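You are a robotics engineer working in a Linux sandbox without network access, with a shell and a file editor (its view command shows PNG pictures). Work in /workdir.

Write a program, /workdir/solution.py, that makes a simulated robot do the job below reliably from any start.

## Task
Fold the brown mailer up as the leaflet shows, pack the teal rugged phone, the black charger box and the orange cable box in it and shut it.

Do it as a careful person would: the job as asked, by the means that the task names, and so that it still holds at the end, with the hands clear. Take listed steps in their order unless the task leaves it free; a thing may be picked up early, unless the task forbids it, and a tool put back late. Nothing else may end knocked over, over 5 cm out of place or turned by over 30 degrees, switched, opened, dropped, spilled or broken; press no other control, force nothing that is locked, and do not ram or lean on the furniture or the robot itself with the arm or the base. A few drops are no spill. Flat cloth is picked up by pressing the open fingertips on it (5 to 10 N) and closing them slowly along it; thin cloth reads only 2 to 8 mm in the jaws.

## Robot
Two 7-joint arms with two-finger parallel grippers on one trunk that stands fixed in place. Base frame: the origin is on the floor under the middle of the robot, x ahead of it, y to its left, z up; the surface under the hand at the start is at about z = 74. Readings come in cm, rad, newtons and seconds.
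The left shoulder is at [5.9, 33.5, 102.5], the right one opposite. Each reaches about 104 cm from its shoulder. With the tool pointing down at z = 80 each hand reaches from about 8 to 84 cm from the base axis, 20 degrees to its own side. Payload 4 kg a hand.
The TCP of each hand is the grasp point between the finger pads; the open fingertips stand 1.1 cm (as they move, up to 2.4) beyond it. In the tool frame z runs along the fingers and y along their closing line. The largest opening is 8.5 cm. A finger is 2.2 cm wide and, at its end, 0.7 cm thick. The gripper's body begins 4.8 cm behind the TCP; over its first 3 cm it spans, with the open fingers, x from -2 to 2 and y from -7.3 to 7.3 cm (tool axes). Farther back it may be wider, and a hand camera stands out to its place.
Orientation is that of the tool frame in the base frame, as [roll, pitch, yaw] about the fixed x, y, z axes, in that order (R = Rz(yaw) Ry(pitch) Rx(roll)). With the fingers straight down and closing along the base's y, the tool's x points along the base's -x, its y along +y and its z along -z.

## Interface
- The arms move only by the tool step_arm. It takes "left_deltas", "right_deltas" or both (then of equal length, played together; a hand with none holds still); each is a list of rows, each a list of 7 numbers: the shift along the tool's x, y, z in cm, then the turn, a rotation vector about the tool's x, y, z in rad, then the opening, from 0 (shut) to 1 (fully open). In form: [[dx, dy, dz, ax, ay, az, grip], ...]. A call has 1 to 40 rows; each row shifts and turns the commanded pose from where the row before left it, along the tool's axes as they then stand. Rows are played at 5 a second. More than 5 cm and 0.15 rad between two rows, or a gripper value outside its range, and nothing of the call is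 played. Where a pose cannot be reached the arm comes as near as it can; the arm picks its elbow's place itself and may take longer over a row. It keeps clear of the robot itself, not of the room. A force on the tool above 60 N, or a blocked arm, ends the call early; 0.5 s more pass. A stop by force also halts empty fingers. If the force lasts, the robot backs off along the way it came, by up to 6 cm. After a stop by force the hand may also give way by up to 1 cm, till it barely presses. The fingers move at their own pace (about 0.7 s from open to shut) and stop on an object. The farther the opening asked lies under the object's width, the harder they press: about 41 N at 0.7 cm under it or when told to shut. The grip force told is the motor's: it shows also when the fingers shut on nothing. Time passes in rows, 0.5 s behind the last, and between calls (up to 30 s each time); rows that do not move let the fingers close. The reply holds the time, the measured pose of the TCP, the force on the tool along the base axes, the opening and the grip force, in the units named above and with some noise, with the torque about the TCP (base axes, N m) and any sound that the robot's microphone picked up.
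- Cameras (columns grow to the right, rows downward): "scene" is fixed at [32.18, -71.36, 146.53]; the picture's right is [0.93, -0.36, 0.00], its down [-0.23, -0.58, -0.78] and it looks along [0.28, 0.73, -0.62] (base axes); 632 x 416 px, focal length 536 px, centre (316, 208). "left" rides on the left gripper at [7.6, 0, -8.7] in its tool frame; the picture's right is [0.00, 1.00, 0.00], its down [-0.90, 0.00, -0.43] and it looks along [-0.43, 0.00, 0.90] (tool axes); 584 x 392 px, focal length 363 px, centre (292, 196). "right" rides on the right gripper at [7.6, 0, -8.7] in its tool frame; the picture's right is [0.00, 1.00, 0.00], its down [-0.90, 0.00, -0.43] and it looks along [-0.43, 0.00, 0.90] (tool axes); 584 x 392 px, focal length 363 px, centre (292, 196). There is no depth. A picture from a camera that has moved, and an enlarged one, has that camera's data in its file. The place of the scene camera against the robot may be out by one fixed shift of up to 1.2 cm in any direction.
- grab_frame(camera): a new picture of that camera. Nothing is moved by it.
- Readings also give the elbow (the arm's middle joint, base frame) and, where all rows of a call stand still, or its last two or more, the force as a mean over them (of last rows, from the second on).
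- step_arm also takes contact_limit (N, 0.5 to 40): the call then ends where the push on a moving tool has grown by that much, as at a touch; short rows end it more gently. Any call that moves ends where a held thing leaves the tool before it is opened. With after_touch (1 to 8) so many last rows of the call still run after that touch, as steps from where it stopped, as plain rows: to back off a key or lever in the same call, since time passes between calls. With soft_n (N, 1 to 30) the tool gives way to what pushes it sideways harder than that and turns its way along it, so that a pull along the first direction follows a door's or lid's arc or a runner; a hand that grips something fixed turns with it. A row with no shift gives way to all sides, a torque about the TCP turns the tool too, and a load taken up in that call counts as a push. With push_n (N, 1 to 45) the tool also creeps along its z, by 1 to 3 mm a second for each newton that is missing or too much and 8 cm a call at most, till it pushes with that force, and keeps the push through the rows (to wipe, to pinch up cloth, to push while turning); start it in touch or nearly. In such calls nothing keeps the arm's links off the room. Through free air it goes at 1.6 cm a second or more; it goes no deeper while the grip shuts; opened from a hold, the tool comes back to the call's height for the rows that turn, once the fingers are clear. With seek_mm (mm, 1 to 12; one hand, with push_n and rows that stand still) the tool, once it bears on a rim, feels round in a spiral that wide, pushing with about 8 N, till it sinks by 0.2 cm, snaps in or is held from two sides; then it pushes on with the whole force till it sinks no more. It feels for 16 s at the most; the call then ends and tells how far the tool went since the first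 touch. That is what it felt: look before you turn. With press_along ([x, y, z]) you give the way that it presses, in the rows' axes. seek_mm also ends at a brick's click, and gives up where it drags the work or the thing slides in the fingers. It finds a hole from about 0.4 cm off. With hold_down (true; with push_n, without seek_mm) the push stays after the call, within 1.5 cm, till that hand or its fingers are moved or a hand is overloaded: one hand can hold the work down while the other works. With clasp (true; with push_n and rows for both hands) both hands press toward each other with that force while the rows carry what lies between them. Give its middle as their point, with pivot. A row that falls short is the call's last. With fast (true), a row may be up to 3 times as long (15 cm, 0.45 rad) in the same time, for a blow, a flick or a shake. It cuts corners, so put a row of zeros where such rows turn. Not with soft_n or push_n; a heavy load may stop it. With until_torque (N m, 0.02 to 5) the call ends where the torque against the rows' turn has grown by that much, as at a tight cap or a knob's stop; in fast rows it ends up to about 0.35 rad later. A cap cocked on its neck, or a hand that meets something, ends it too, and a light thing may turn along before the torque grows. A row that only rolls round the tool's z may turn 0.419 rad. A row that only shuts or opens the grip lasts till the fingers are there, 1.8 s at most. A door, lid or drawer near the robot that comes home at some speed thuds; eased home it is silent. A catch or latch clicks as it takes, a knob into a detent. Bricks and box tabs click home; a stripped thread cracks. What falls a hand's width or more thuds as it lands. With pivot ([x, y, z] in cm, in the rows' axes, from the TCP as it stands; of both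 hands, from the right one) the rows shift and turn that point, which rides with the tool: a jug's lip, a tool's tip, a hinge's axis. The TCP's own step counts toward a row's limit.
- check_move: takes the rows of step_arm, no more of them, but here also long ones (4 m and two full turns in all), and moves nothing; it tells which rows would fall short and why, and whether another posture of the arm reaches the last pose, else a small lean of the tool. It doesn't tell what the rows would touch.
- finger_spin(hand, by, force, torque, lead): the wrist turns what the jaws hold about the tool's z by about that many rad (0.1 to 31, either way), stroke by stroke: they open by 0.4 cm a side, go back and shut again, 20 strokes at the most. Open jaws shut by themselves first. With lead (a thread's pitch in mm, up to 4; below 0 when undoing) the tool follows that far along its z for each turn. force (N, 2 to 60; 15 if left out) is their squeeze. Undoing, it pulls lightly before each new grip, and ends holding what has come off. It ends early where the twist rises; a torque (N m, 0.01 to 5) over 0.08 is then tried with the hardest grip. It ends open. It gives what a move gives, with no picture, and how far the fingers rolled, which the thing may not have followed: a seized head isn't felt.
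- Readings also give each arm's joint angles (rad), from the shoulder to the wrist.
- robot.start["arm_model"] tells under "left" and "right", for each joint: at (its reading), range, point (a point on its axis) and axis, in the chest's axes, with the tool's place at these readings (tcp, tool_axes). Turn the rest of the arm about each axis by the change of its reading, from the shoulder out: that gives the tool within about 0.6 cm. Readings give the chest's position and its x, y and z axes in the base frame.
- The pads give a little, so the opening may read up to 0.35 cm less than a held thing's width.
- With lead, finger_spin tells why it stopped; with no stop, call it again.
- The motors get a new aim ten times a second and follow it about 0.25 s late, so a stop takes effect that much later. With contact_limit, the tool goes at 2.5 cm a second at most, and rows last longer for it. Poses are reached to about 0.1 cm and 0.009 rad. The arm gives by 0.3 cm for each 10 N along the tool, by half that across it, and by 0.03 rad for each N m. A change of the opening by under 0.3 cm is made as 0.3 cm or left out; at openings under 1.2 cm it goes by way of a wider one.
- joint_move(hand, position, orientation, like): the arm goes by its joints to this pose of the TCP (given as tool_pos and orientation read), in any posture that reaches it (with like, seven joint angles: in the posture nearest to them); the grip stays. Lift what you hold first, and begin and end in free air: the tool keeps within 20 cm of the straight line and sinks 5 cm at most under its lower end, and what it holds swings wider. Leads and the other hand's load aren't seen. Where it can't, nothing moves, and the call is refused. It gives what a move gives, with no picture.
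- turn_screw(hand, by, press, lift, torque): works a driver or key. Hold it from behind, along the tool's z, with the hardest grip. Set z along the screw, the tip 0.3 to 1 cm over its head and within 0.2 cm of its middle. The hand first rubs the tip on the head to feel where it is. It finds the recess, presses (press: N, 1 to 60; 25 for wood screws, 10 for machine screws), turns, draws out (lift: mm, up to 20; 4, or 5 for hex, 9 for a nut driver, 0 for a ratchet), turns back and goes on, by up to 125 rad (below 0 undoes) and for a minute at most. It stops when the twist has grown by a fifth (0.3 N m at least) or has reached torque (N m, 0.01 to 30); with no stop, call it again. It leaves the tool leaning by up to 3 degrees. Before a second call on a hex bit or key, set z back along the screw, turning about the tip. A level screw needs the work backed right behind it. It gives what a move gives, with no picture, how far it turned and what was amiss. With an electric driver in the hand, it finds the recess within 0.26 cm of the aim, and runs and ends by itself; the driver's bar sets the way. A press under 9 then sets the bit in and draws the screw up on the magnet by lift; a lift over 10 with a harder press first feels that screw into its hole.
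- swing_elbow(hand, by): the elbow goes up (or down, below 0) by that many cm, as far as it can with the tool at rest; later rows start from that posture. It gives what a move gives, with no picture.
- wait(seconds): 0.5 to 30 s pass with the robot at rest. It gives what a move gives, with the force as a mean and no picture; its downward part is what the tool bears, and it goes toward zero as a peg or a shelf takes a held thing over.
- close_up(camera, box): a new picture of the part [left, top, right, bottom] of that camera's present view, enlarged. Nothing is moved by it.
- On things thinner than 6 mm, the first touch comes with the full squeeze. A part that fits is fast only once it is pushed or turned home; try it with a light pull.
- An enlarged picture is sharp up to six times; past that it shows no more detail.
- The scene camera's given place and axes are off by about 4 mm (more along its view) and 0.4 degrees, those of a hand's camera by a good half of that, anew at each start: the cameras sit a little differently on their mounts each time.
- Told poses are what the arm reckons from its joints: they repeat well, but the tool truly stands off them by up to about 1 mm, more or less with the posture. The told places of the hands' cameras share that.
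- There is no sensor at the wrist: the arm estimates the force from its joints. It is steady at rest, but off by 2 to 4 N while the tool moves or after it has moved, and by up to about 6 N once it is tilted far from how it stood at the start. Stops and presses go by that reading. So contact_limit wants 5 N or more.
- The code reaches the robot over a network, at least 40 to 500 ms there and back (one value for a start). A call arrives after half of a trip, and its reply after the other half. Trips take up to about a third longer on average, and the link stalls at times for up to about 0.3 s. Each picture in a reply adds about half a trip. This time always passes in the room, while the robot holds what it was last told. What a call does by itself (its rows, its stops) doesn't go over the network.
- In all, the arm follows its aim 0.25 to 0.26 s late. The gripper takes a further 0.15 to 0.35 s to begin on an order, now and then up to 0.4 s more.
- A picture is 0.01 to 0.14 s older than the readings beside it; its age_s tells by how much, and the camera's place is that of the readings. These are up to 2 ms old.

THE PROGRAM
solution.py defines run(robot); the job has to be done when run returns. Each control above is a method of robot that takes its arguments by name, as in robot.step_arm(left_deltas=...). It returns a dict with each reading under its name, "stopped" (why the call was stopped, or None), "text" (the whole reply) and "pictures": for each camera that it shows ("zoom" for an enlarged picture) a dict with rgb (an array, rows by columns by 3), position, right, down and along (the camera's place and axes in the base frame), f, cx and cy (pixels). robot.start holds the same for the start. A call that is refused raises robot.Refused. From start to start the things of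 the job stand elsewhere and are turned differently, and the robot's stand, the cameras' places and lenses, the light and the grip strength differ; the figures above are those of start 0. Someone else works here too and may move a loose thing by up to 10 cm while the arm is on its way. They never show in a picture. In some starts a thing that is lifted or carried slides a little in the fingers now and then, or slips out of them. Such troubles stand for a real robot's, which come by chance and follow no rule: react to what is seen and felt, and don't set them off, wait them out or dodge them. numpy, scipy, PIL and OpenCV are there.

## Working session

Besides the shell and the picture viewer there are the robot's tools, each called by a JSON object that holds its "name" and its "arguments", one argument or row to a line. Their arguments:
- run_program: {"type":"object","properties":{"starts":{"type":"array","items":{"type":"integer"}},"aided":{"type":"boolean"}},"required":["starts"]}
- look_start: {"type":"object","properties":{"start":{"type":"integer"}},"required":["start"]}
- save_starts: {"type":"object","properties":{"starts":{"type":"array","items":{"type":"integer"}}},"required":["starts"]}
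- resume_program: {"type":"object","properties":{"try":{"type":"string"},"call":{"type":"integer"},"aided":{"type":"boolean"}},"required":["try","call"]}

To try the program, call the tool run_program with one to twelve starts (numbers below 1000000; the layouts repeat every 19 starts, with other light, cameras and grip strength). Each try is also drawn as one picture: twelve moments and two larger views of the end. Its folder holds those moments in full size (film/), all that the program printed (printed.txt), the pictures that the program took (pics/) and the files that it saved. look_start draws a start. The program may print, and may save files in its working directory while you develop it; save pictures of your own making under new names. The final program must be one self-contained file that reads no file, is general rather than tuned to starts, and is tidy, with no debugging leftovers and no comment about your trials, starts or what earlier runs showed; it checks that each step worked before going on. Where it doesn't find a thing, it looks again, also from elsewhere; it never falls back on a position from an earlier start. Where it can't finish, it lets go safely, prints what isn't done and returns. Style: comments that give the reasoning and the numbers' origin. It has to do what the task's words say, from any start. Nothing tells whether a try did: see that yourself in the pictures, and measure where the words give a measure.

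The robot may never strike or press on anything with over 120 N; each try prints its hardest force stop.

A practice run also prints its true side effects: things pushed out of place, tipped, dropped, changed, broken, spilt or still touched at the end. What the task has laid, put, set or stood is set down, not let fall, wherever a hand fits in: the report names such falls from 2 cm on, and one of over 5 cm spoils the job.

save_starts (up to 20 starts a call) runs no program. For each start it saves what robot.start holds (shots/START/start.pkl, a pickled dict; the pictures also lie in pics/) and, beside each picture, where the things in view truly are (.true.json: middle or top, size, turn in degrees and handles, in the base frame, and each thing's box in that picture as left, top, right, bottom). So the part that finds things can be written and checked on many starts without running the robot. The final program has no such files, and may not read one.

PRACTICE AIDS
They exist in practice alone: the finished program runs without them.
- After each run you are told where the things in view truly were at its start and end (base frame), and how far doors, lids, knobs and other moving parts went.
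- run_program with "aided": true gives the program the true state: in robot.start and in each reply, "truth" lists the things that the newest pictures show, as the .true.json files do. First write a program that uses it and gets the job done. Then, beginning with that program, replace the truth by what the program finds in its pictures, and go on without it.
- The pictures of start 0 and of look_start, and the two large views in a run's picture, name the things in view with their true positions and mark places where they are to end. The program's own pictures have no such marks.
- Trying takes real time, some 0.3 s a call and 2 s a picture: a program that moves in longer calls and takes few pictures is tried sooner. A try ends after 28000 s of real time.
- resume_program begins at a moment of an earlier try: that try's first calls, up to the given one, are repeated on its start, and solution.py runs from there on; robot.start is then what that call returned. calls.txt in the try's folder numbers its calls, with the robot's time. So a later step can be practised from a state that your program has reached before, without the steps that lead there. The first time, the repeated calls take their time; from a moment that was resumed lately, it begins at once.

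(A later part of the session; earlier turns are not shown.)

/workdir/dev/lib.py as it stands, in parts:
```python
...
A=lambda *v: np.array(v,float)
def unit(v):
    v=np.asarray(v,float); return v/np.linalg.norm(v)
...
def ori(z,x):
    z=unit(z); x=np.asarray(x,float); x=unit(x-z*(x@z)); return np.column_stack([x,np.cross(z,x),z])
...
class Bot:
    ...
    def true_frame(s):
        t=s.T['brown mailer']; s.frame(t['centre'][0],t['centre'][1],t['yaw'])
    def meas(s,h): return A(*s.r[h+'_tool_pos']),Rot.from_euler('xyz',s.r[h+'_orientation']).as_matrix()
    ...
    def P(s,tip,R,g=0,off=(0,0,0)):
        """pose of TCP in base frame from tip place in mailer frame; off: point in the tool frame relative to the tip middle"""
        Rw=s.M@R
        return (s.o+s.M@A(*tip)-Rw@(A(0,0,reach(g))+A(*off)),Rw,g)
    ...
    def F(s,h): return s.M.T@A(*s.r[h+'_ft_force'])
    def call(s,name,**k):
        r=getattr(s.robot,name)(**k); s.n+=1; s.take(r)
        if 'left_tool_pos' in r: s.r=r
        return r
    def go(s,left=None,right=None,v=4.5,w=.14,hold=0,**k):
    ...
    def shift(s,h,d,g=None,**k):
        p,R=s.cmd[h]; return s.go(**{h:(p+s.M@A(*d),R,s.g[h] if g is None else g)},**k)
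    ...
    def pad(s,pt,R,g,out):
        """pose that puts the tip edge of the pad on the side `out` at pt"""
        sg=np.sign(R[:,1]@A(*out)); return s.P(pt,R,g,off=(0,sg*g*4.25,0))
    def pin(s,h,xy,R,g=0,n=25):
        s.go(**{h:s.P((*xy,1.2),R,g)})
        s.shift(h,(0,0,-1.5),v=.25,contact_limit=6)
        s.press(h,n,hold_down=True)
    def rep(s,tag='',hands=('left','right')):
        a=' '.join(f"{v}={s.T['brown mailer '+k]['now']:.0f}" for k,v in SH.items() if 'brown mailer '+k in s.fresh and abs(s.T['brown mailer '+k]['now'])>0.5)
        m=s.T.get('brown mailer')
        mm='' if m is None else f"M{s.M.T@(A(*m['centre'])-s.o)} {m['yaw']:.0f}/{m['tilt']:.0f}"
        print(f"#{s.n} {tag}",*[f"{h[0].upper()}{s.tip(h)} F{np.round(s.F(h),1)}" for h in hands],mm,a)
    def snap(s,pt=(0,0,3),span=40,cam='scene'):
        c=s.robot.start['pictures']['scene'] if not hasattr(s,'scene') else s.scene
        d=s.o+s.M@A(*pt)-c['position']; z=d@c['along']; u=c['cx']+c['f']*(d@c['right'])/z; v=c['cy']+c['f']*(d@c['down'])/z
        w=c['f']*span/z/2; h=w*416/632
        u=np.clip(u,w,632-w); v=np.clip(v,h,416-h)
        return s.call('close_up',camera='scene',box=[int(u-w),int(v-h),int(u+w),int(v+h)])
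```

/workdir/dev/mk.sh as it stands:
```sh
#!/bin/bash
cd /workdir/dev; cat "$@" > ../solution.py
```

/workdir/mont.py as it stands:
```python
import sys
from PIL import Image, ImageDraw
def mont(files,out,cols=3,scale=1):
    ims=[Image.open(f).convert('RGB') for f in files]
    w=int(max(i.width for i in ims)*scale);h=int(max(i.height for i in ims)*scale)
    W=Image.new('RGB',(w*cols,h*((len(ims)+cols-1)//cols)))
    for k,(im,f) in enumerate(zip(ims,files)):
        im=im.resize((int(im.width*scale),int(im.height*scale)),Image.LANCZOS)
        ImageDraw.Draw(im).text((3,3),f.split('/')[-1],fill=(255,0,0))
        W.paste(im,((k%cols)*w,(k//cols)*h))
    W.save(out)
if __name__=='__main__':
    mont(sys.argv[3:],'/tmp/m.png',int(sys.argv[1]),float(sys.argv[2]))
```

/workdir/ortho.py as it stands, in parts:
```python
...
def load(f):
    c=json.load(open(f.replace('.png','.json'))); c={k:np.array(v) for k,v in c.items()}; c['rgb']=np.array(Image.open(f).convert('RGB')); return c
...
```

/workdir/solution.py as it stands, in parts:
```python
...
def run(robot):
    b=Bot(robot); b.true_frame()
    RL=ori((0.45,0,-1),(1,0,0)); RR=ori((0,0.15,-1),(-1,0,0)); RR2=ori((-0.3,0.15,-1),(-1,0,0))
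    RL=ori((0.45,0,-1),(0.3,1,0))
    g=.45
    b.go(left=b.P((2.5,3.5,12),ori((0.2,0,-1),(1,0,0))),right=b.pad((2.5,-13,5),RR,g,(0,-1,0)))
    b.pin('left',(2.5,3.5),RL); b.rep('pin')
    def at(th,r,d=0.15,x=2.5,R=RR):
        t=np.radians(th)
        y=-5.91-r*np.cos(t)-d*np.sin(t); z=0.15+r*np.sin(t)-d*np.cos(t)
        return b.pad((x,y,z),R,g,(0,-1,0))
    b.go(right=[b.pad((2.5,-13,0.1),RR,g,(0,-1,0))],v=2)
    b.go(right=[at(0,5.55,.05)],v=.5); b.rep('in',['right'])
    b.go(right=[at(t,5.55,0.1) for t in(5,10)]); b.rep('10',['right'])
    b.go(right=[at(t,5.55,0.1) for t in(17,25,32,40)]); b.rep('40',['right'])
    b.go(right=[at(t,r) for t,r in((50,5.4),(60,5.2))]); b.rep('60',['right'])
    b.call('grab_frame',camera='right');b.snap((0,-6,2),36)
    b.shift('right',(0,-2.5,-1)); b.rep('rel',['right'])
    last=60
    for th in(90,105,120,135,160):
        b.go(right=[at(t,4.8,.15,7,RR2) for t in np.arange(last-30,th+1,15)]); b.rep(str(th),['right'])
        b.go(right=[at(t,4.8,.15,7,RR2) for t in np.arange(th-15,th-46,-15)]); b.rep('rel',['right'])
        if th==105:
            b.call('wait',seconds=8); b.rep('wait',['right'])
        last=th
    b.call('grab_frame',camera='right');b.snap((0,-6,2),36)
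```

View /tmp/m.png

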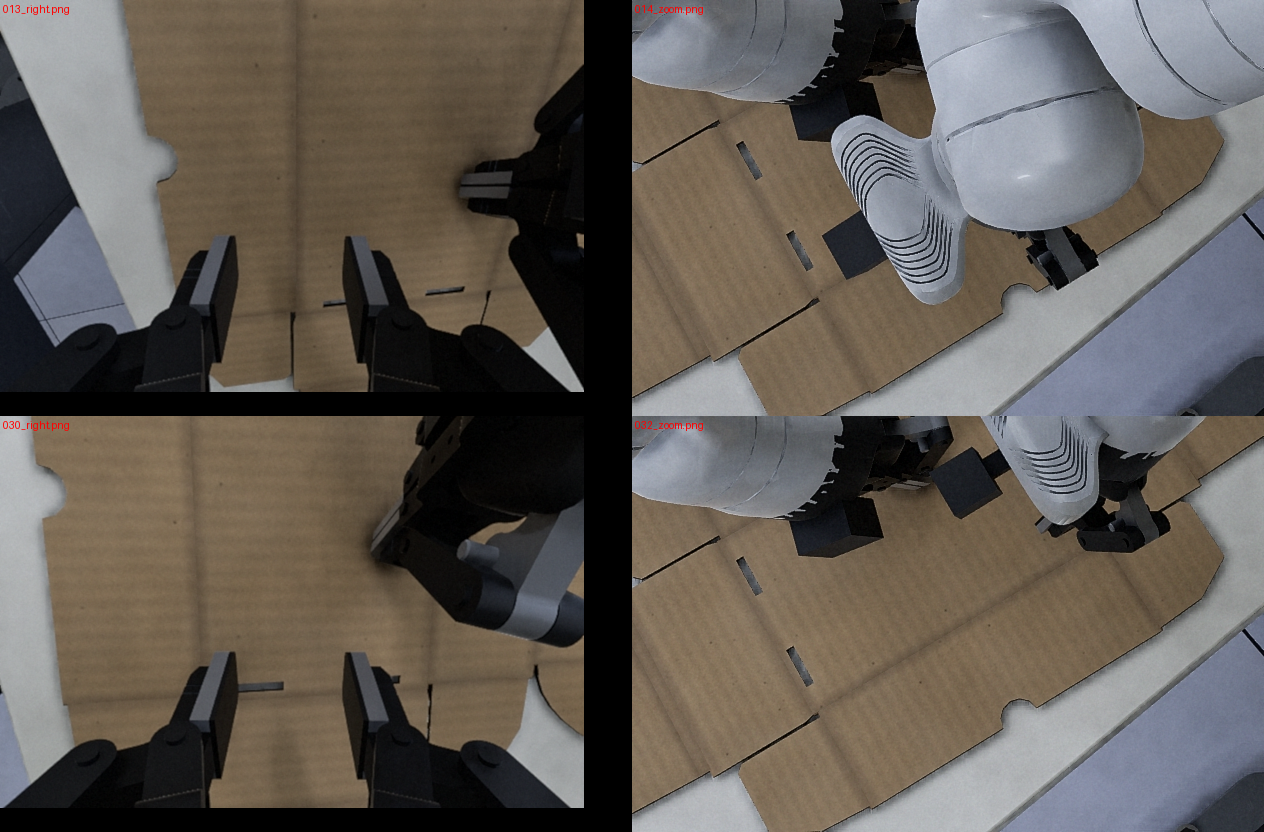

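```bash
cd /workdir/dev; cat > e2.py <<'EOF'
def run(robot):
    b=Bot(robot); b.true_frame()
    RL=ori((0.45,0,-1),(0.3,1,0))
    b.go(left=b.P((2.5,3.5,12),ori((0.2,0,-1),(1,0,0))),right=b.P((2.5,-13,5),ori((0,0,-1),(-1,0,0))))
    b.pin('left',(2.5,3.5),RL); b.rep('pin')
    ang=lambda:b.T['brown mailer front wall']['now']
    for kind,tilt,g,pre in(('pad',.1,.6,.8),('pad',.1,.6,.5),('pad',.17,.45,.7),('pad',.06,.9,.7),('pad',.25,.45,.7),('x',0,0,.9),('x',.08,0,.9),('x',.2,0,.9),('x',.08,0,.6)):
        if kind=='pad':
            R=ori((0,tilt,-1),(-1,0,0)); P=lambda y,z:b.pad((2.5,y,z),R,g,(0,-1,0))
        else:
            R=ori((0,tilt,-1),(0,-1,0)); P=lambda y,z:b.P((2.5,y,z),R,g,off=(-1.1,0,0))
        b.go(right=[P(-13,2),P(-12.7,.7)])
        b.shift('right',(0,0,-1.2),v=.2,contact_limit=5)
        z0=.7+(b.cmd['right'][0]-P(0,.7)[0])[2]
        b.go(right=[P(-12.06+pre,z0-.03)],v=.4); f=b.F('right'); e=b.M.T@(b.meas('right')[0]-b.cmd['right'][0])
        r=6.15-pre
        b.go(right=[P(-5.91-r*np.cos(t),z0+6.15*np.sin(t)) for t in np.radians([3,6,10,15])]); a=ang()
        print(kind,tilt,g,pre,'z0 %.2f'%z0,'F',f,'err',e,'angle',a,'F',b.F('right'),'ztip %.2f'%(z0+(b.meas('right')[0]-P(0,z0)[0])[2]))
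        b.go(right=P(-13,2)); b.rep(hands=[])
        if ang()>1:
            R=ori((0,0,-1),R[:,0])
            b.go(right=[b.P((2.5,-13,4),R,0),b.P((2.5,-11,3),R,0),b.P((2.5,-11,.3),R,0),b.P((2.5,-11,2),R,0)]); b.rep('flat',hands=[])
EOF
./mk.sh lib.py e2.py
```

```text
(no output)
```

{"name": "run_program", "arguments": {
  "starts": [16],
  "aided": true
}}

```text
start 16: the program ran to its end; ended at 85 s after 49 calls; force stops 0; side effects: mailer is still touched; picture: runs/009_start16/film.png
truly, at the start (base frame, cm): brown mailer middle [41.4, 8.6, 74.1], turned -98.0 degrees; teal rugged phone middle [56.2, 34.4, 74.8], turned -107.0 degrees; brown mailer inside top [41.8, 8.5, 74.3], turned -98.0 degrees; black charger box middle [65.7, -16.9, 75.3], turned -84.0 degrees; orange cable box middle [37.8, -25.9, 74.9], turned 179.0 degrees; brown mailer left back ear middle [51.9, 19.4, 74.1], turned to 0.0 degrees (shut 90.0, open 0.0); brown mailer left wall top middle [43.6, 24.9, 74.1], turned to 0.0 degrees (shut 90.0, open 0.0); brown mailer left outer wall middle [43.1, 21.4, 74.1], turned to -0.0 degrees (shut 90.0, open 0.0); brown mailer left inner wall middle [44.1, 28.3, 74.1], turned to 0.0 degrees (shut 90.0, open 0.0); brown mailer left lid wing middle [60.7, 17.1, 74.1], turned to 0.0 degrees (shut 90.0, open 0.0); brown mailer back wall middle [50.4, 7.4, 74.1], turned to -0.0 degrees (shut 90.0, open 0.0); brown mailer left front ear middle [34.2, 21.8, 74.1], turned to -0.0 degrees (shut 90.0, open 0.0); brown mailer right back ear middle [48.7, -4.6, 74.1], turned to -0.0 degrees (shut 90.0, open 0.0); brown mailer right inner wall middle [38.8, -11.2, 74.1], turned to 0.0 degrees (shut 90.0, open 0.0); brown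 mailer right lid wing middle [57.8, -4.8, 74.1], turned to 0.0 degrees (shut 90.0, open 0.0); brown mailer right wall top middle [39.2, -7.8, 74.1], turned to 0.0 degrees (shut 90.0, open 0.0)
truly, at the end (base frame, cm): brown mailer middle [41.8, 8.5, 74.1], turned -97.0 degrees; teal rugged phone middle [56.2, 34.4, 74.8], turned -107.0 degrees; brown mailer inside top [42.2, 8.4, 74.3], turned -97.0 degrees; black charger box middle [65.7, -16.9, 75.3], turned -84.0 degrees; brown mailer back wall middle [50.8, 7.3, 74.1], turned to 0.0 degrees (shut 90.0, open 0.0); brown mailer front wall middle [32.8, 9.6, 74.1], turned to 0.0 degrees (shut 90.0, open 0.0); brown mailer right back ear middle [49.1, -4.7, 74.2], turned to 0.0 degrees (shut 90.0, open 0.0); brown mailer right outer wall middle [40.1, -4.4, 74.2], turned to 0.0 degrees (shut 90.0, open 0.0); brown mailer right front ear middle [31.4, -2.4, 74.2], turned to 0.0 degrees (shut 90.0, open 0.0); brown mailer lid middle [59.6, 6.2, 74.2], turned to -0.0 degrees (shut 90.0, open 0.0); brown mailer left back ear middle [52.2, 19.4, 74.2], turned to 0.0 degrees (shut 90.0, open 0.0); brown mailer left outer wall middle [43.4, 21.4, 74.2], turned to 0.0 degrees (shut 90.0, open 0.0); brown mailer right wall top middle [39.7, -7.9, 74.2], turned to -0.0 degrees (shut 90.0, open 0.0); brown mailer left front ear middle [34.5, 21.6, 74.2], turned to 0.0 degrees (shut 90.0, open 0.0); brown mailer right lid wing middle [58.3, -4.8, 74.2], turned to 0.0 degrees (shut 90.0, open 0.0); brown mailer left wall top middle [43.9, 24.8, 74.2], turned to -0.0 degrees (shut 90.0, open 0.0)
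truly, parts that move: brown mailer left back ear turns from 90 (shut) to 0 (open) degrees: 0 at the start, 0 to 0 on the way, 0 at the end; brown mailer left wall top turns from 90 (shut) to 0 (open) degrees: 0 at the start, 0 to 0 on the way, -0 at the end; brown mailer left outer wall turns from 90 (shut) to 0 (open) degrees: -0 at the start, -0 to -0 on the way, 0 at the end; brown mailer left inner wall turns from 90 (shut) to 0 (open) degrees: 0 at the start, 0 to 0 on the way, 0 at the end; brown mailer left lid wing turns from 90 (shut) to 0 (open) degrees: 0 at the start, 0 to 0 on the way, 0 at the end; brown mailer back wall turns from 90 (shut) to 0 (open) degrees: -0 at the start, -0 to 0.1 on the way, 0 at the end; brown mailer left front ear turns from 90 (shut) to 0 (open) degrees: -0 at the start, -0 to -0 on the way, 0 at the end; brown mailer right back ear turns from 90 (shut) to 0 (open) degrees: -0 at the start, -0 to -0 on the way, 0 at the end
#4 pin L[2.55 3.49 0.38] F[-3.5 -7.2 25.1] R[  2.44 -13.     5.01] F[-0.2  1.9 -0.5] M[0.  0.  0.1] -98/0 
pad 0.1 0.6 0.8 z0 -0.06 F [ 0.98 -9.15  3.6 ] err [-0.06 -0.68  0.05] angle 12.6 F [-0.92 -7.1  -1.4 ] ztip 1.33
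#9  M[0.07 0.21 0.1 ] -97/0 
pad 0.1 0.6 0.5 z0 -0.04 F [ 0.55 -6.79  0.9 ] err [-0.01 -0.35  0.01] angle -0.0 F [-0.15  1.09 -1.7 ] ztip 1.53
#14  M[0.07 0.21 0.1 ] -97/0 
pad 0.17 0.45 0.7 z0 -0.02 F [ 0.86 -7.55  2.7 ] err [-0.04 -0.4  -0.  ] angle 12.3 F [ 0.15 -6.85 -1.7 ] ztip 1.32
#19  M[0.07 0.21 0.1 ] -97/0 
pad 0.06 0.9 0.7 z0 -0.06 F [-1.38 -4.54  0.5 ] err [-0.08 -0.48 -0.03] angle 12.9 F [-0.62 -5.64 -4.  ] ztip 1.27
#24  M[0.07 0.21 0.1 ] -97/0 
pad 0.25 0.45 0.7 z0 0.01 F [-0.68 -6.66  3.7 ] err [-0.06 -0.4   0.02] angle 12.4 F [-1.31 -5.74 -2.9 ] ztip 1.43
#29  M[0.07 0.21 0.1 ] -97/0 
x 0 0 0.9 z0 -0.12 F [  0.88 -10.58   3.9 ] err [-0.05 -0.77  0.05] angle 12.0 F [-0.18 -8.81 -1.7 ] ztip 1.28
#34  M[0.04 0.41 0.1 ] -97/0 
x 0.08 0 0.9 z0 0.05 F [-0.08 -9.5   3.5 ] err [-0.1  -0.59  0.01] angle 12.1 F [-0.13 -8.4  -2.7 ] ztip 1.44
#39  M[0.04 0.41 0.1 ] -97/0 
x 0.2 0 0.9 z0 0.31 F [-1.81 -0.76 -0.6 ] err [0.04 0.08 0.04] angle 0.0 F [-0.2  -0.03  0.5 ] ztip 1.90
#44  M[0.04 0.41 0.1 ] -97/0 
x 0.08 0 0.6 z0 0.06 F [-0.66 -6.05  0.8 ] err [ 0.03 -0.31  0.04] angle -0.0 F [-0.51 -0.68 -0.7 ] ztip 1.62
#49  M[0.04 0.41 0.1 ] -97/0
```

```bash
cd /workdir/dev; cat >> lib.py <<'EOF'
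class Hinge:
    """a crease: point o on it, u = direction of the flat panel, n = its inner normal"""
    def __init__(s,o,u,n=(0,0,1)): s.o=A(*o); s.u=unit(u); s.n=unit(n)
    def dir(s,th): t=np.radians(th); return s.u*np.cos(t)+s.n*np.sin(t)
    def nor(s,th): return s.dir(th+90)
    def at(s,th,r,d=.15): return s.o+s.dir(th)*r-s.nor(th)*d
def lift(b,h,H,L,cam,g=.6,tilt=.12,pre=1.0,top=40):
    R=ori(A(0,0,-1)-tilt*H.u,cam); P=lambda p:b.pad(p,R,g,H.u)
    e=H.o*A(1,1,0)+H.u*L
    b.go(**{h:[P(e+H.u*.8+A(0,0,3)),P(e+H.u*.7+A(0,0,.6))]})
    b.shift(h,(0,0,-1.2),v=.2,contact_limit=5)
    z0=.6+(b.cmd[h][0]-P(e+A(0,0,.6))[0])[2]
    path=[P(e-H.u*pre+A(0,0,z0))]*2
    for t in (3,6,10,15,22,30,40):
        if t<=top: path.append(P(H.o*A(1,1,0)+H.dir(t)*(L-pre)+A(0,0,z0+pre*np.sin(np.radians(t))*.6)))
    b.go(**{h:path},v=.6)
    return R
EOF
cat > e2.py <<'EOF'
def run(robot):
    b=Bot(robot); b.true_frame()
    RL=ori((0.45,0,-1),(0.3,1,0)); RR2=ori((-0.3,0.15,-1),(-1,0,0)); g=.6
    b.go(left=b.P((2.5,3.5,12),ori((0.2,0,-1),(1,0,0))),right=b.P((2.5,-13,5),ori((0,0,-1),(-1,0,0))))
    b.pin('left',(2.5,3.5),RL,n=32); b.rep('pin')
    H=Hinge((2.5,-5.91,.15),(0,-1,0))
    R=lift(b,'right',H,6.15,(-1,0,0)); b.rep('40',['right'])
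    b.go(right=[b.pad(H.at(t,r),R,g,H.u) for t,r in((50,5.2),(60,5.))]); b.rep('60',['right'])
    b.call('grab_frame',camera='right');b.snap((0,-6,2),36)
    b.shift('right',(0,-2.5,-1)); b.rep('rel',['right'])
    last=60; H.o[0]=7
    at=lambda t:b.pad(H.at(t,4.8),RR2,g,H.u)
    for th in(90,105,120):
        b.go(right=[at(t) for t in np.arange(last-30,th+1,15)]); b.rep(str(th),['right'])
        b.go(right=[at(t) for t in np.arange(th-15,th-46,-15)]); b.rep('rel',['right'])
        if th==105:
            b.call('wait',seconds=8); b.rep('wait',['right'])
        last=th
    b.call('grab_frame',camera='right');b.snap((0,-6,2),36)
    for th in(135,150,170):
        b.go(right=[at(t) for t in np.arange(last-30,th+1,5)]); b.rep(str(th),['right'])
        b.go(right=[at(t) for t in np.arange(th-15,th-46,-15)]); b.rep('rel',['right'])
        last=th
    b.call('wait',seconds=20); b.rep('wait',['right'])
EOF
./mk.sh lib.py e2.py
```

```text
(no output)
```

{"name": "run_program", "arguments": {
  "starts": [16,9],
  "aided": true
}}

```text
start 16: the program ran to its end; ended at 77 s after 27 calls; force stops 0; side effects: mailer is still touched; picture: runs/010_start16/film.png
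truly, at the start (base frame, cm): brown mailer middle [41.4, 8.6, 74.1], turned -98.0 degrees; teal rugged phone middle [56.2, 34.4, 74.8], turned -107.0 degrees; brown mailer inside top [41.8, 8.5, 74.3], turned -98.0 degrees; black charger box middle [65.7, -16.9, 75.3], turned -84.0 degrees; orange cable box middle [37.8, -25.9, 74.9], turned 179.0 degrees; brown mailer left back ear middle [51.9, 19.4, 74.1], turned to 0.0 degrees (shut 90.0, open 0.0); brown mailer left wall top middle [43.6, 24.9, 74.1], turned to 0.0 degrees (shut 90.0, open 0.0); brown mailer left outer wall middle [43.1, 21.4, 74.1], turned to -0.0 degrees (shut 90.0, open 0.0); brown mailer left inner wall middle [44.1, 28.3, 74.1], turned to 0.0 degrees (shut 90.0, open 0.0); brown mailer left lid wing middle [60.7, 17.1, 74.1], turned to 0.0 degrees (shut 90.0, open 0.0); brown mailer back wall middle [50.4, 7.4, 74.1], turned to -0.0 degrees (shut 90.0, open 0.0); brown mailer left front ear middle [34.2, 21.8, 74.1], turned to -0.0 degrees (shut 90.0, open 0.0); brown mailer right back ear middle [48.7, -4.6, 74.1], turned to -0.0 degrees (shut 90.0, open 0.0); brown mailer right inner wall middle [38.8, -11.2, 74.1], turned to 0.0 degrees (shut 90.0, open 0.0); brown mailer right lid wing middle [57.8, -4.8, 74.1], turned to 0.0 degrees (shut 90.0, open 0.0); brown mailer right wall top middle [39.2, -7.8, 74.1], turned to 0.0 degrees (shut 90.0, open 0.0)
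truly, at the end (base frame, cm): brown mailer middle [41.5, 8.5, 74.1], turned -98.0 degrees; teal rugged phone middle [56.2, 34.4, 74.8], turned -107.0 degrees; brown mailer inside top [41.9, 8.5, 74.3], turned -98.0 degrees; black charger box middle [65.7, -16.9, 75.3], turned -84.0 degrees; orange cable box middle [37.8, -25.9, 74.9], turned 179.0 degrees; brown mailer back wall middle [50.5, 7.3, 74.1], turned to 0.0 degrees (shut 90.0, open 0.0); brown mailer right outer wall middle [39.7, -4.4, 74.1], turned to 0.0 degrees (shut 90.0, open 0.0); brown mailer right front ear middle [31.0, -2.3, 74.2], turned to 0.0 degrees (shut 90.0, open 0.0); brown mailer right wall top middle [39.3, -7.8, 74.2], turned to -0.0 degrees (shut 90.0, open 0.0); brown mailer right back ear middle [48.7, -4.7, 74.2], turned to 0.0 degrees (shut 90.0, open 0.0); brown mailer front wall middle [32.5, 9.7, 74.2], turned to 0.0 degrees (shut 90.0, open 0.0); brown mailer right inner wall middle [38.8, -11.2, 74.2], turned to -0.0 degrees (shut 90.0, open 0.0); brown mailer lid middle [59.3, 6.2, 74.2], turned to -0.0 degrees (shut 90.0, open 0.0); brown mailer left back ear middle [51.9, 19.4, 74.2], turned to 0.0 degrees (shut 90.0, open 0.0); brown mailer left outer wall middle [43.2, 21.4, 74.1], turned to 0.0 degrees (shut 90.0, open 0.0); brown mailer right lid wing middle [57.9, -4.8, 74.1], turned to 0.0 degrees (shut 90.0, open 0.0)
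truly, parts that move: brown mailer left back ear turns from 90 (shut) to 0 (open) degrees: 0 at the start, 0 to 0 on the way, 0 at the end; brown mailer left wall top turns from 90 (shut) to 0 (open) degrees: 0 at the start, 0 to 0 on the way, 0 at the end; brown mailer left outer wall turns from 90 (shut) to 0 (open) degrees: -0 at the start, -0 to -0 on the way, 0 at the end; brown mailer left inner wall turns from 90 (shut) to 0 (open) degrees: 0 at the start, 0 to 0 on the way, 0 at the end; brown mailer left lid wing turns from 90 (shut) to 0 (open) degrees: 0 at the start, 0 to 0 on the way, 0 at the end; brown mailer back wall turns from 90 (shut) to 0 (open) degrees: -0 at the start, -0 to -0 on the way, 0 at the end; brown mailer left front ear turns from 90 (shut) to 0 (open) degrees: -0 at the start, -0 to -0 on the way, 0 at the end; brown mailer right back ear turns from 90 (shut) to 0 (open) degrees: -0 at the start, -0 to -0 on the way, 0 at the end
#4 pin L[2.56 3.49 0.38] F[-4.3 -8.3 31.5] R[  2.44 -13.01   5.01] F[-0.2  1.9 -0.5] M[0.  0.  0.1] -98/0 
#7 40 R[ 2.47 -7.35  4.04] F[-1.1 -1.9 -0.7] M[0.  0.  0.1] -98/0 
#8 60 R[ 2.5  -6.03  4.67] F[-2.1  0.8  1.2] M[0.  0.  0.1] -98/0 
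#11 rel R[ 2.52 -8.58  3.72] F[-0.5  1.  -1.4] M[0.  0.  0.1] -98/0 
#12 90 R[ 7.   -3.52  5.33] F[-0.8 -0.4 -0.2] M[0.  0.  0.1] -98/0 
#13 rel R[ 6.96 -6.87  3.79] F[-0.8  2.6  1.4] M[0.  0.  0.1] -98/0 
#14 105 R[ 6.95 -2.28  5.22] F[0.  0.6 1. ] M[0.  0.  0.1] -98/0 
#15 rel R[ 6.93 -5.92  4.64] F[-0.4  2.4 -1.1] M[0.  0.  0.1] -98/0 
#16 wait R[ 6.93 -5.9   4.63] F[-0.6  2.5 -1.1] M[0.1  0.01 0.1 ] -98/0 
#17 120 R[ 7.   -1.16  4.72] F[0.1 0.2 0.1] M[0.1  0.01 0.1 ] -98/0 
#18 rel R[ 6.94 -4.76  5.16] F[ 0.7  0.5 -0.3] M[0.1  0.01 0.1 ] -98/0 
#21 135 R[ 6.98 -0.03  4.07] F[-0.7  0.1  0. ] M[0.1  0.01 0.1 ] -98/0 
#22 rel R[ 6.98 -3.5   5.4 ] F[-1.7  1.5 -0.6] M[0.1  0.01 0.1 ] -98/0 
#23 150 R[6.97 0.69 2.99] F[1.3 1.  0.1] M[0.09 0.11 0.1 ] -98/0 
#24 rel R[ 7.   -2.36  5.27] F[-2.5  1.6 -1.2] M[0.09 0.11 0.1 ] -98/0 
#25 170 R[6.93 1.24 1.46] F[0. 0. 1.] M[0.09 0.11 0.1 ] -98/0 
#26 rel R[ 6.96 -0.8   4.56] F[ 0.8  0.1 -0.9] M[0.09 0.11 0.1 ] -98/0 
#27 wait R[ 6.96 -0.78  4.54] F[ 0.8  0.  -1. ] M[0.09 0.11 0.1 ] -98/0

start 9: the program ran to its end; ended at 54 s after 27 calls; force stops 0; side effects: mailer is still touched; picture: runs/010_start9/film.png
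truly, at the start (base frame, cm): brown mailer middle [47.4, -10.9, 74.1], turned -92.0 degrees; teal rugged phone middle [56.3, 19.6, 74.8], turned 109.0 degrees; brown mailer inside top [47.8, -10.9, 74.3], turned -92.0 degrees; black charger box middle [47.7, -40.0, 75.3], turned -133.0 degrees; orange cable box middle [65.4, -34.6, 74.9], turned -19.0 degrees; brown mailer left inner wall middle [47.9, 9.0, 74.1], turned to 0.0 degrees (shut 90.0, open 0.0); brown mailer left wall top middle [47.8, 5.6, 74.1], turned to -0.0 degrees (shut 90.0, open 0.0); brown mailer left back ear middle [56.6, 1.0, 74.1], turned to 0.0 degrees (shut 90.0, open 0.0); brown mailer left outer wall middle [47.7, 2.1, 74.1], turned to -0.0 degrees (shut 90.0, open 0.0); brown mailer left lid wing middle [65.7, -0.4, 74.1], turned to 0.0 degrees (shut 90.0, open 0.0); brown mailer left front ear middle [38.8, 1.4, 74.1], turned to -0.0 degrees (shut 90.0, open 0.0); brown mailer right inner wall middle [46.9, -30.8, 74.1], turned to 0.0 degrees (shut 90.0, open 0.0); brown mailer back wall middle [56.5, -11.2, 74.1], turned to -0.0 degrees (shut 90.0, open 0.0); brown mailer right wall top middle [47.0, -27.4, 74.1], turned to 0.0 degrees (shut 90.0, open 0.0); brown mailer lid middle [65.3, -11.4, 74.1], turned to -0.0 degrees (shut 90.0, open 0.0); brown mailer right outer wall middle [47.0, -23.9, 74.1], turned to -0.0 degrees (shut 90.0, open 0.0)
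truly, at the end (base frame, cm): brown mailer middle [47.5, -11.1, 74.1], turned -91.0 degrees; teal rugged phone middle [56.3, 19.6, 74.8], turned 109.0 degrees; brown mailer inside top [47.9, -11.1, 74.3], turned -91.0 degrees; black charger box middle [47.7, -40.0, 75.3], turned -133.0 degrees; orange cable box middle [65.4, -34.6, 74.9], turned -19.0 degrees; brown mailer back wall middle [56.6, -11.3, 74.1], turned to 0.0 degrees (shut 90.0, open 0.0); brown mailer right front ear middle [38.3, -22.9, 74.2], turned to 0.0 degrees (shut 90.0, open 0.0); brown mailer right back ear middle [56.1, -23.4, 74.2], turned to 0.0 degrees (shut 90.0, open 0.0); brown mailer right outer wall middle [47.2, -24.1, 74.1], turned to 0.0 degrees (shut 90.0, open 0.0); brown mailer front wall middle [38.5, -10.8, 74.2], turned to 0.0 degrees (shut 90.0, open 0.0); brown mailer lid middle [65.5, -11.5, 74.2], turned to -0.0 degrees (shut 90.0, open 0.0); brown mailer left back ear middle [56.8, 0.8, 74.2], turned to 0.0 degrees (shut 90.0, open 0.0); brown mailer left outer wall middle [47.9, 1.9, 74.1], turned to 0.0 degrees (shut 90.0, open 0.0); brown mailer right wall top middle [47.1, -27.5, 74.2], turned to -0.0 degrees (shut 90.0, open 0.0); brown mailer right inner wall middle [47.0, -31.0, 74.2], turned to -0.0 degrees (shut 90.0, open 0.0); brown mailer right lid wing middle [65.2, -22.6, 74.1], turned to 0.0 degrees (shut 90.0, open 0.0)
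truly, parts that move: brown mailer left inner wall turns from 90 (shut) to 0 (open) degrees: 0 at the start, 0 to 0 on the way, 0 at the end; brown mailer left wall top turns from 90 (shut) to 0 (open) degrees: -0 at the start, -0 to -0 on the way, -0 at the end; brown mailer left back ear turns from 90 (shut) to 0 (open) degrees: 0 at the start, 0 to 0 on the way, 0 at the end; brown mailer left outer wall turns from 90 (shut) to 0 (open) degrees: -0 at the start, -0 to -0 on the way, 0 at the end; brown mailer left lid wing turns from 90 (shut) to 0 (open) degrees: 0 at the start, 0 to 0 on the way, 0 at the end; brown mailer left front ear turns from 90 (shut) to 0 (open) degrees: -0 at the start, -0 to -0 on the way, -0 at the end; brown mailer right inner wall turns from 90 (shut) to 0 (open) degrees: 0 at the start, 0 to 0 on the way, -0 at the end; brown mailer back wall turns from 90 (shut) to 0 (open) degrees: -0 at the start, -0 to -0 on the way, 0 at the end
OTE 14 ['right hand out of reach, approached as far as the arm can: row 1 (row 1: joint 6, 7 at its end (1 is at the shoulder); short by 1.9 cm and 0.122 rad)']
#14 105 R[ 11.01 -10.45   9.89] F[-0.1 -0.6  0. ] M[0.1 0.  0.1] -92/0 
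   NOTE 15 ['right hand out of reach, approached as far as the arm can: row 1 (row 1: joint 6, 7 at its end (1 is at the shoulder); short by 2.1 cm and 0.122 rad)']
#15 rel R[ 11.03 -10.37   9.78] F[-0.8 -0.3 -0.3] M[0.1 0.  0.1] -92/0 
#16 wait R[ 11.02 -10.37   9.78] F[-0.6 -0.3 -0.3] M[0.1 0.1 0.1] -92/0 
   NOTE 17 ['right hand out of reach, approached as far as the arm can: row 1 (row 1: joint 6, 7 at its end (1 is at the shoulder); short by 1.9 cm and 0.122 rad)']
#17 120 R[ 11.01 -10.28   9.72] F[-1.3 -1.2  1.1] M[0.1 0.1 0.1] -92/0 
   NOTE 18 ['right hand out of reach, approached as far as the arm can: row 1 (row 1: joint 6, 7 at its end (1 is at the shoulder); short by 2.3 cm and 0.122 rad)']
#18 rel R[ 11.02 -10.13   9.61] F[-1.  -0.3  0.8] M[0.1 0.1 0.1] -92/0 
   NOTE 21 ['right hand out of reach, approached as far as the arm can: row 1 (row 1: joint 6, 7 at its end (1 is at the shoulder); short by 2.1 cm and 0.122 rad)']
#21 135 R[ 11.01 -10.1    9.58] F[-0.4 -0.9  1.7] M[0.1 0.1 0.1] -92/0 
   NOTE 22 ['right hand out of reach, approached as far as the arm can: row 1 (row 1: joint 6, 7 at its end (1 is at the shoulder); short by 2.5 cm and 0.105 rad)']
#22 rel R[ 11.02 -10.01   9.47] F[-0.9 -1.8  1.6] M[0.1 0.1 0.1] -92/0 
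   NOTE 23 ['right hand out of reach, approached as far as the arm can: row 1 (row 1: joint 6, 7 at its end (1 is at the shoulder); short by 2.3 cm and 0.105 rad)']
#23 150 R[11.04 -9.97  9.38] F[-1.3  0.3  0.9] M[0.1 0.1 0.1] -92/0 
   NOTE 24 ['right hand out of reach, approached as far as the arm can: row 1 (row 1: joint 6, 7 at its end (1 is at the shoulder); short by 2.8 cm and 0.105 rad)']
#24 rel R[11.12 -9.81  9.32] F[ 0.  -1.   0.7] M[0.1 0.1 0.1] -92/0 
   NOTE 25 ['right hand out of reach, approached as far as the arm can: row 1 (row 1: joint 6, 7 at its end (1 is at the shoulder); short by 2.5 cm and 0.105 rad)']
#25 170 R[11.21 -9.72  9.18] F[-1.9 -0.9  0.2] M[0.1 0.1 0.1] -92/0 
   NOTE 26 ['right hand out of reach, approached as far as the arm can: row 1 (row 1: joint 6, 7 at its end (1 is at the shoulder); short by 3.1 cm and 0.105 rad)']
#26 rel R[11.16 -9.61  9.03] F[-0.7 -1.5  1.7] M[0.1 0.1 0.1] -92/0 
#27 wait R[11.16 -9.61  9.03] F[-0.7 -1.5  1.5] M[0.2  0.11 0.1 ] -91/0
```

```bash
cd /workdir; d=$(ls -d runs/*16 | tail -1); python3 mont.py 2 1 $(ls $d/pics/*.png | tail -n +4)
```

```text
(no output)
```

View /tmp/m.png

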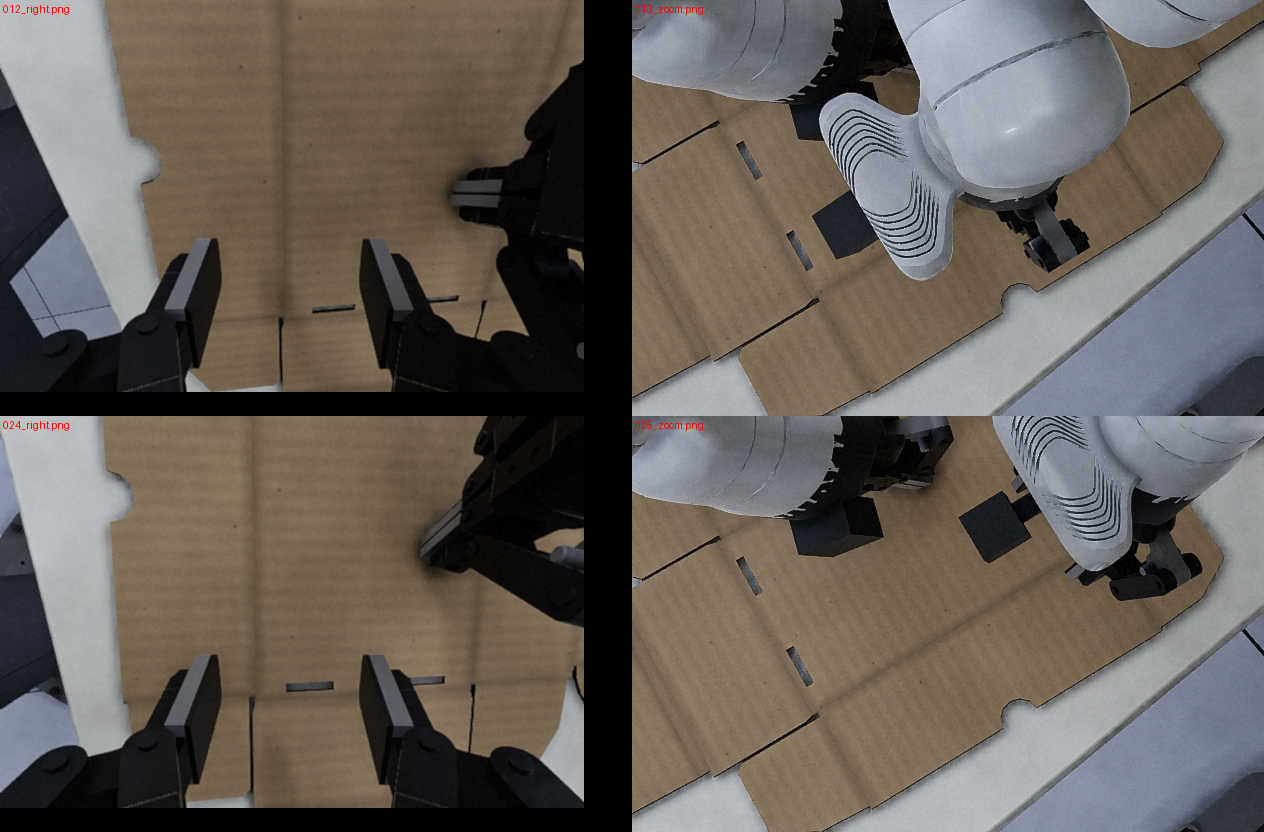

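```bash
cd /workdir; head -12 runs/010_start9/printed.txt | cut -c1-220; cat runs/010_start16/calls.txt | head -8; python3 -c "
import pickle
for s in (9,16):
    d=pickle.load(open(f'shots/{s}/start.pkl','rb')); print(d['left_joint angles'],d['right_joint angles'],d['right_orientation'],d['left_orientation'])
"; python3 mont.py 3 0.8 runs/010_start9/film/{00,01,02}* runs/010_start16/film/{01,02,03}*
```

```text
   NOTE 1 ['right hand out of reach, approached as far as the arm can: row 9 (row 9: joint 6, 7 at its end (1 is at the shoulder); short by 3.4 cm and 0.14 rad)']
#4 pin L[2.58 3.49 0.38] F[-8.4 -6.1 26. ] R[11.55 -8.21 13.26] F[-1.2 -0.3  1.3] M[0.  0.  0.1] -92/0 
   NOTE 5 ['right hand out of reach, approached as far as the arm can: row 1 (row 1: joint 6, 7 at its end (1 is at the shoulder); short by 3.4 cm and 0.14 rad)']
   NOTE 7 ['right hand out of reach, approached as far as the arm can: row 1 (row 1: joint 6, 7 at its end (1 is at the shoulder); short by 0.5 cm and 0.035 rad)']
#7 40 R[11.49 -8.37 12.22] F[-0.6  0.4  1. ] M[0.1 0.  0.1] -92/0 
   NOTE 8 ['right hand out of reach, approached as far as the arm can: row 1 (row 1: joint 6, 7 at its end (1 is at the shoulder); short by 3.0 cm and 0.14 rad)']
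#8 60 R[11.48 -8.43 12.16] F[-0.2  0.4  1.5] M[0.1 0.  0.1] -92/0 
#11 rel R[ 11.51 -10.89  11.15] F[-1.9 -0.9 -2. ] M[0.1 0.  0.1] -92/0 
   NOTE 12 ['right hand out of reach, approached as far as the arm can: row 1 (row 1: joint 6, 7 at its end (1 is at the shoulder); short by 0.7 cm and 0.035 rad)']
#12 90 R[ 10.92 -10.56  10.06] F[-1.2 -1.4  2.1] M[0.1 0.  0.1] -92/0 
   NOTE 13 ['right hand out of reach, approached as far as the arm can: row 1 (row 1: joint 6, 7 at its end (1 is at the shoulder); short by 2.0 cm and 0.122 rad)']
#13 rel R[ 10.97 -10.45   9.94] F[-1.6 -0.5  0.2] M[0.1 0.  0.1] -92/0 
1 3.4 s step_arm
2 6.3 s step_arm
3 8.3 s step_arm
4 9.8 s step_arm
5 11.2 s step_arm
6 13.4 s step_arm
7 17.2 s step_arm
8 18.7 s step_arm
[0.18, 0.62, -0.529, 1.21, 0.302, 1.388, 2.461] [0.508, 0.377, 0.991, 1.492, -0.316, 1.44, -2.649] [-3.14, 0.002, -3.141] [-3.141, 0.0, 3.142]
[-0.349, 0.545, -0.923, 1.562, 0.45, 1.262, 2.499] [-0.168, 0.567, -0.827, 1.41, 0.417, 1.346, 2.468] [3.141, -0.002, -3.141] [-3.141, 0.002, 3.139]
```

View /tmp/m.png

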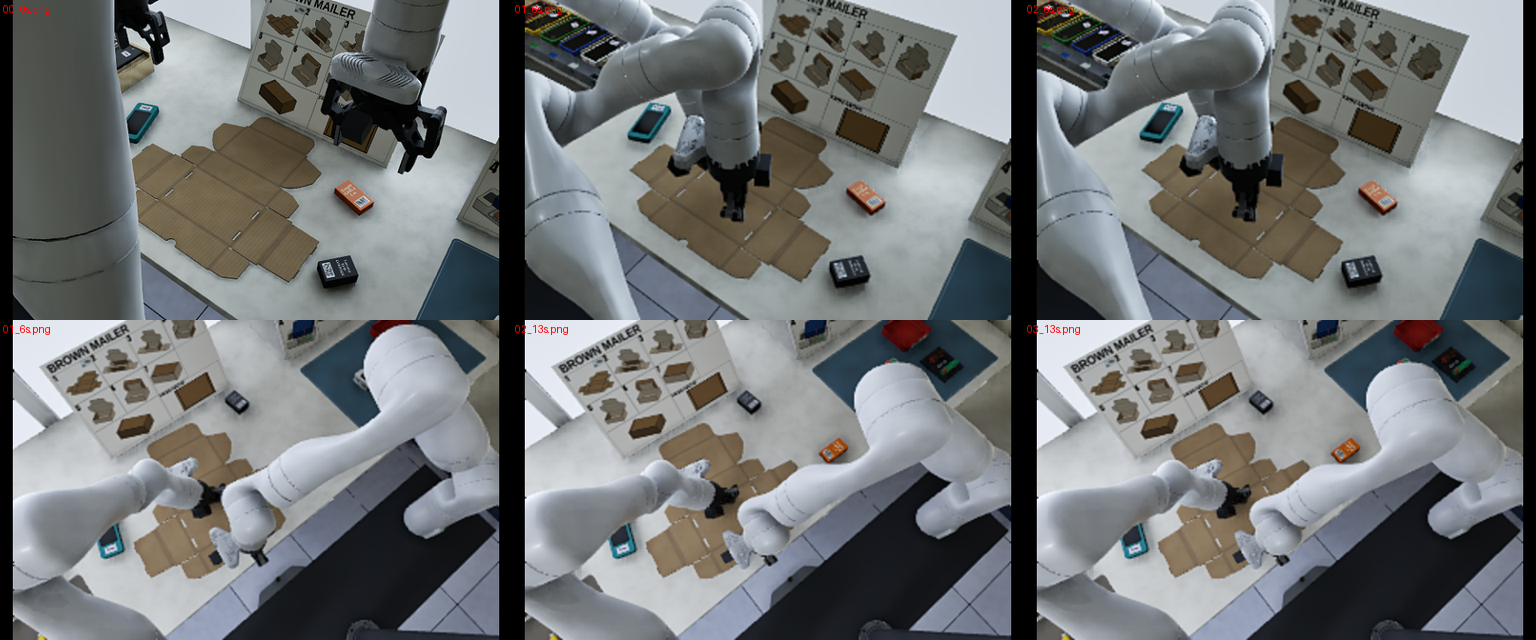

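```bash
cd /workdir/dev; cat > e2.py <<'EOF'
def run(robot):
    b=Bot(robot); b.true_frame()
    RL=ori((0.45,0,-1),(0.3,1,0))
    b.go(left=b.P((2.5,3.5,12),ori((0.2,0,-1),(1,0,0))),right=b.P((2.5,-13,5),ori((0,0,-1),(-1,0,0))))
    b.pin('left',(2.5,3.5),RL,n=32); b.rep('pin')
    ang=lambda:b.T['brown mailer front wall']['now']
    for tilt,g,pre,dz,pause,v,ts in((.12,.6,1,0,0,.6,[15]),(.12,.6,1,-.1,0,.6,[15]),(.12,.6,1,-.1,1,.6,[15]),(.05,.9,1,-.1,1,.3,[15]),(.12,.6,1,-.1,1,.6,[6,12,18,24,30,36,42,50])):
        R=ori((0,tilt,-1),(-1,0,0)); P=lambda y,z:b.pad((2.5,y,z),R,g,(0,-1,0))
        b.go(right=[P(-13,2),P(-12.7,.6)])
        b.shift('right',(0,0,-1.2),v=.2,contact_limit=5)
        z0=.6+(b.cmd['right'][0]-P(0,.6)[0])[2]
        def show(tag):
            e=b.M.T@(b.meas('right')[0]-P(0,0)[0]); print('  ',tag,'pad',e,'F',b.F('right'),'ang',ang(),'w',b.r['right_gripper_width'],b.r['right_finger_force'], 'edge',A(-5.91-6.15*np.cos(np.radians(ang())),6.15*np.sin(np.radians(ang()))))
        print(tilt,g,pre,dz,pause,v,'z0 %.2f'%z0)
        path=[P(-12.06+pre,z0+dz)]*2
        if pause: b.go(right=path,v=v); show('in'); path=[]
        r=6.15-pre; t0=0
        for t1 in ts:
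            path+=[P(-5.91-r*np.cos(t),z0+5.75*np.sin(t)) for t in np.radians(np.arange(t0+3,t1+.1,3))]
            b.go(right=path,v=v); show(t1); path=[]; t0=t1
        b.shift('right',(0,-2.5,0)); b.rep(hands=[])
    RR2=ori((-0.3,0.15,-1),(-1,0,0)); g=.6
    H=Hinge((7,-5.91,.15),(0,-1,0)); last=45
    if ang()<10: return
    at=lambda t:b.pad(H.at(t,4.8),RR2,g,H.u)
    b.go(right=b.pad((7,-13,1.2),RR2,g,H.u))
    for th in(90,105,120,135,150):
        b.go(right=[at(t) for t in np.arange(last-30,th+1,15)]); a=ang()
        b.go(right=[at(t) for t in np.arange(th-15,th-46,-15)]); print(th,a,ang())
        if th==105:
            b.call('wait',seconds=8); print('wait',ang())
        last=th
    b.call('grab_frame',camera='right');b.snap((0,-6,2),36)
EOF
./mk.sh lib.py e2.py
```

```text
(no output)
```

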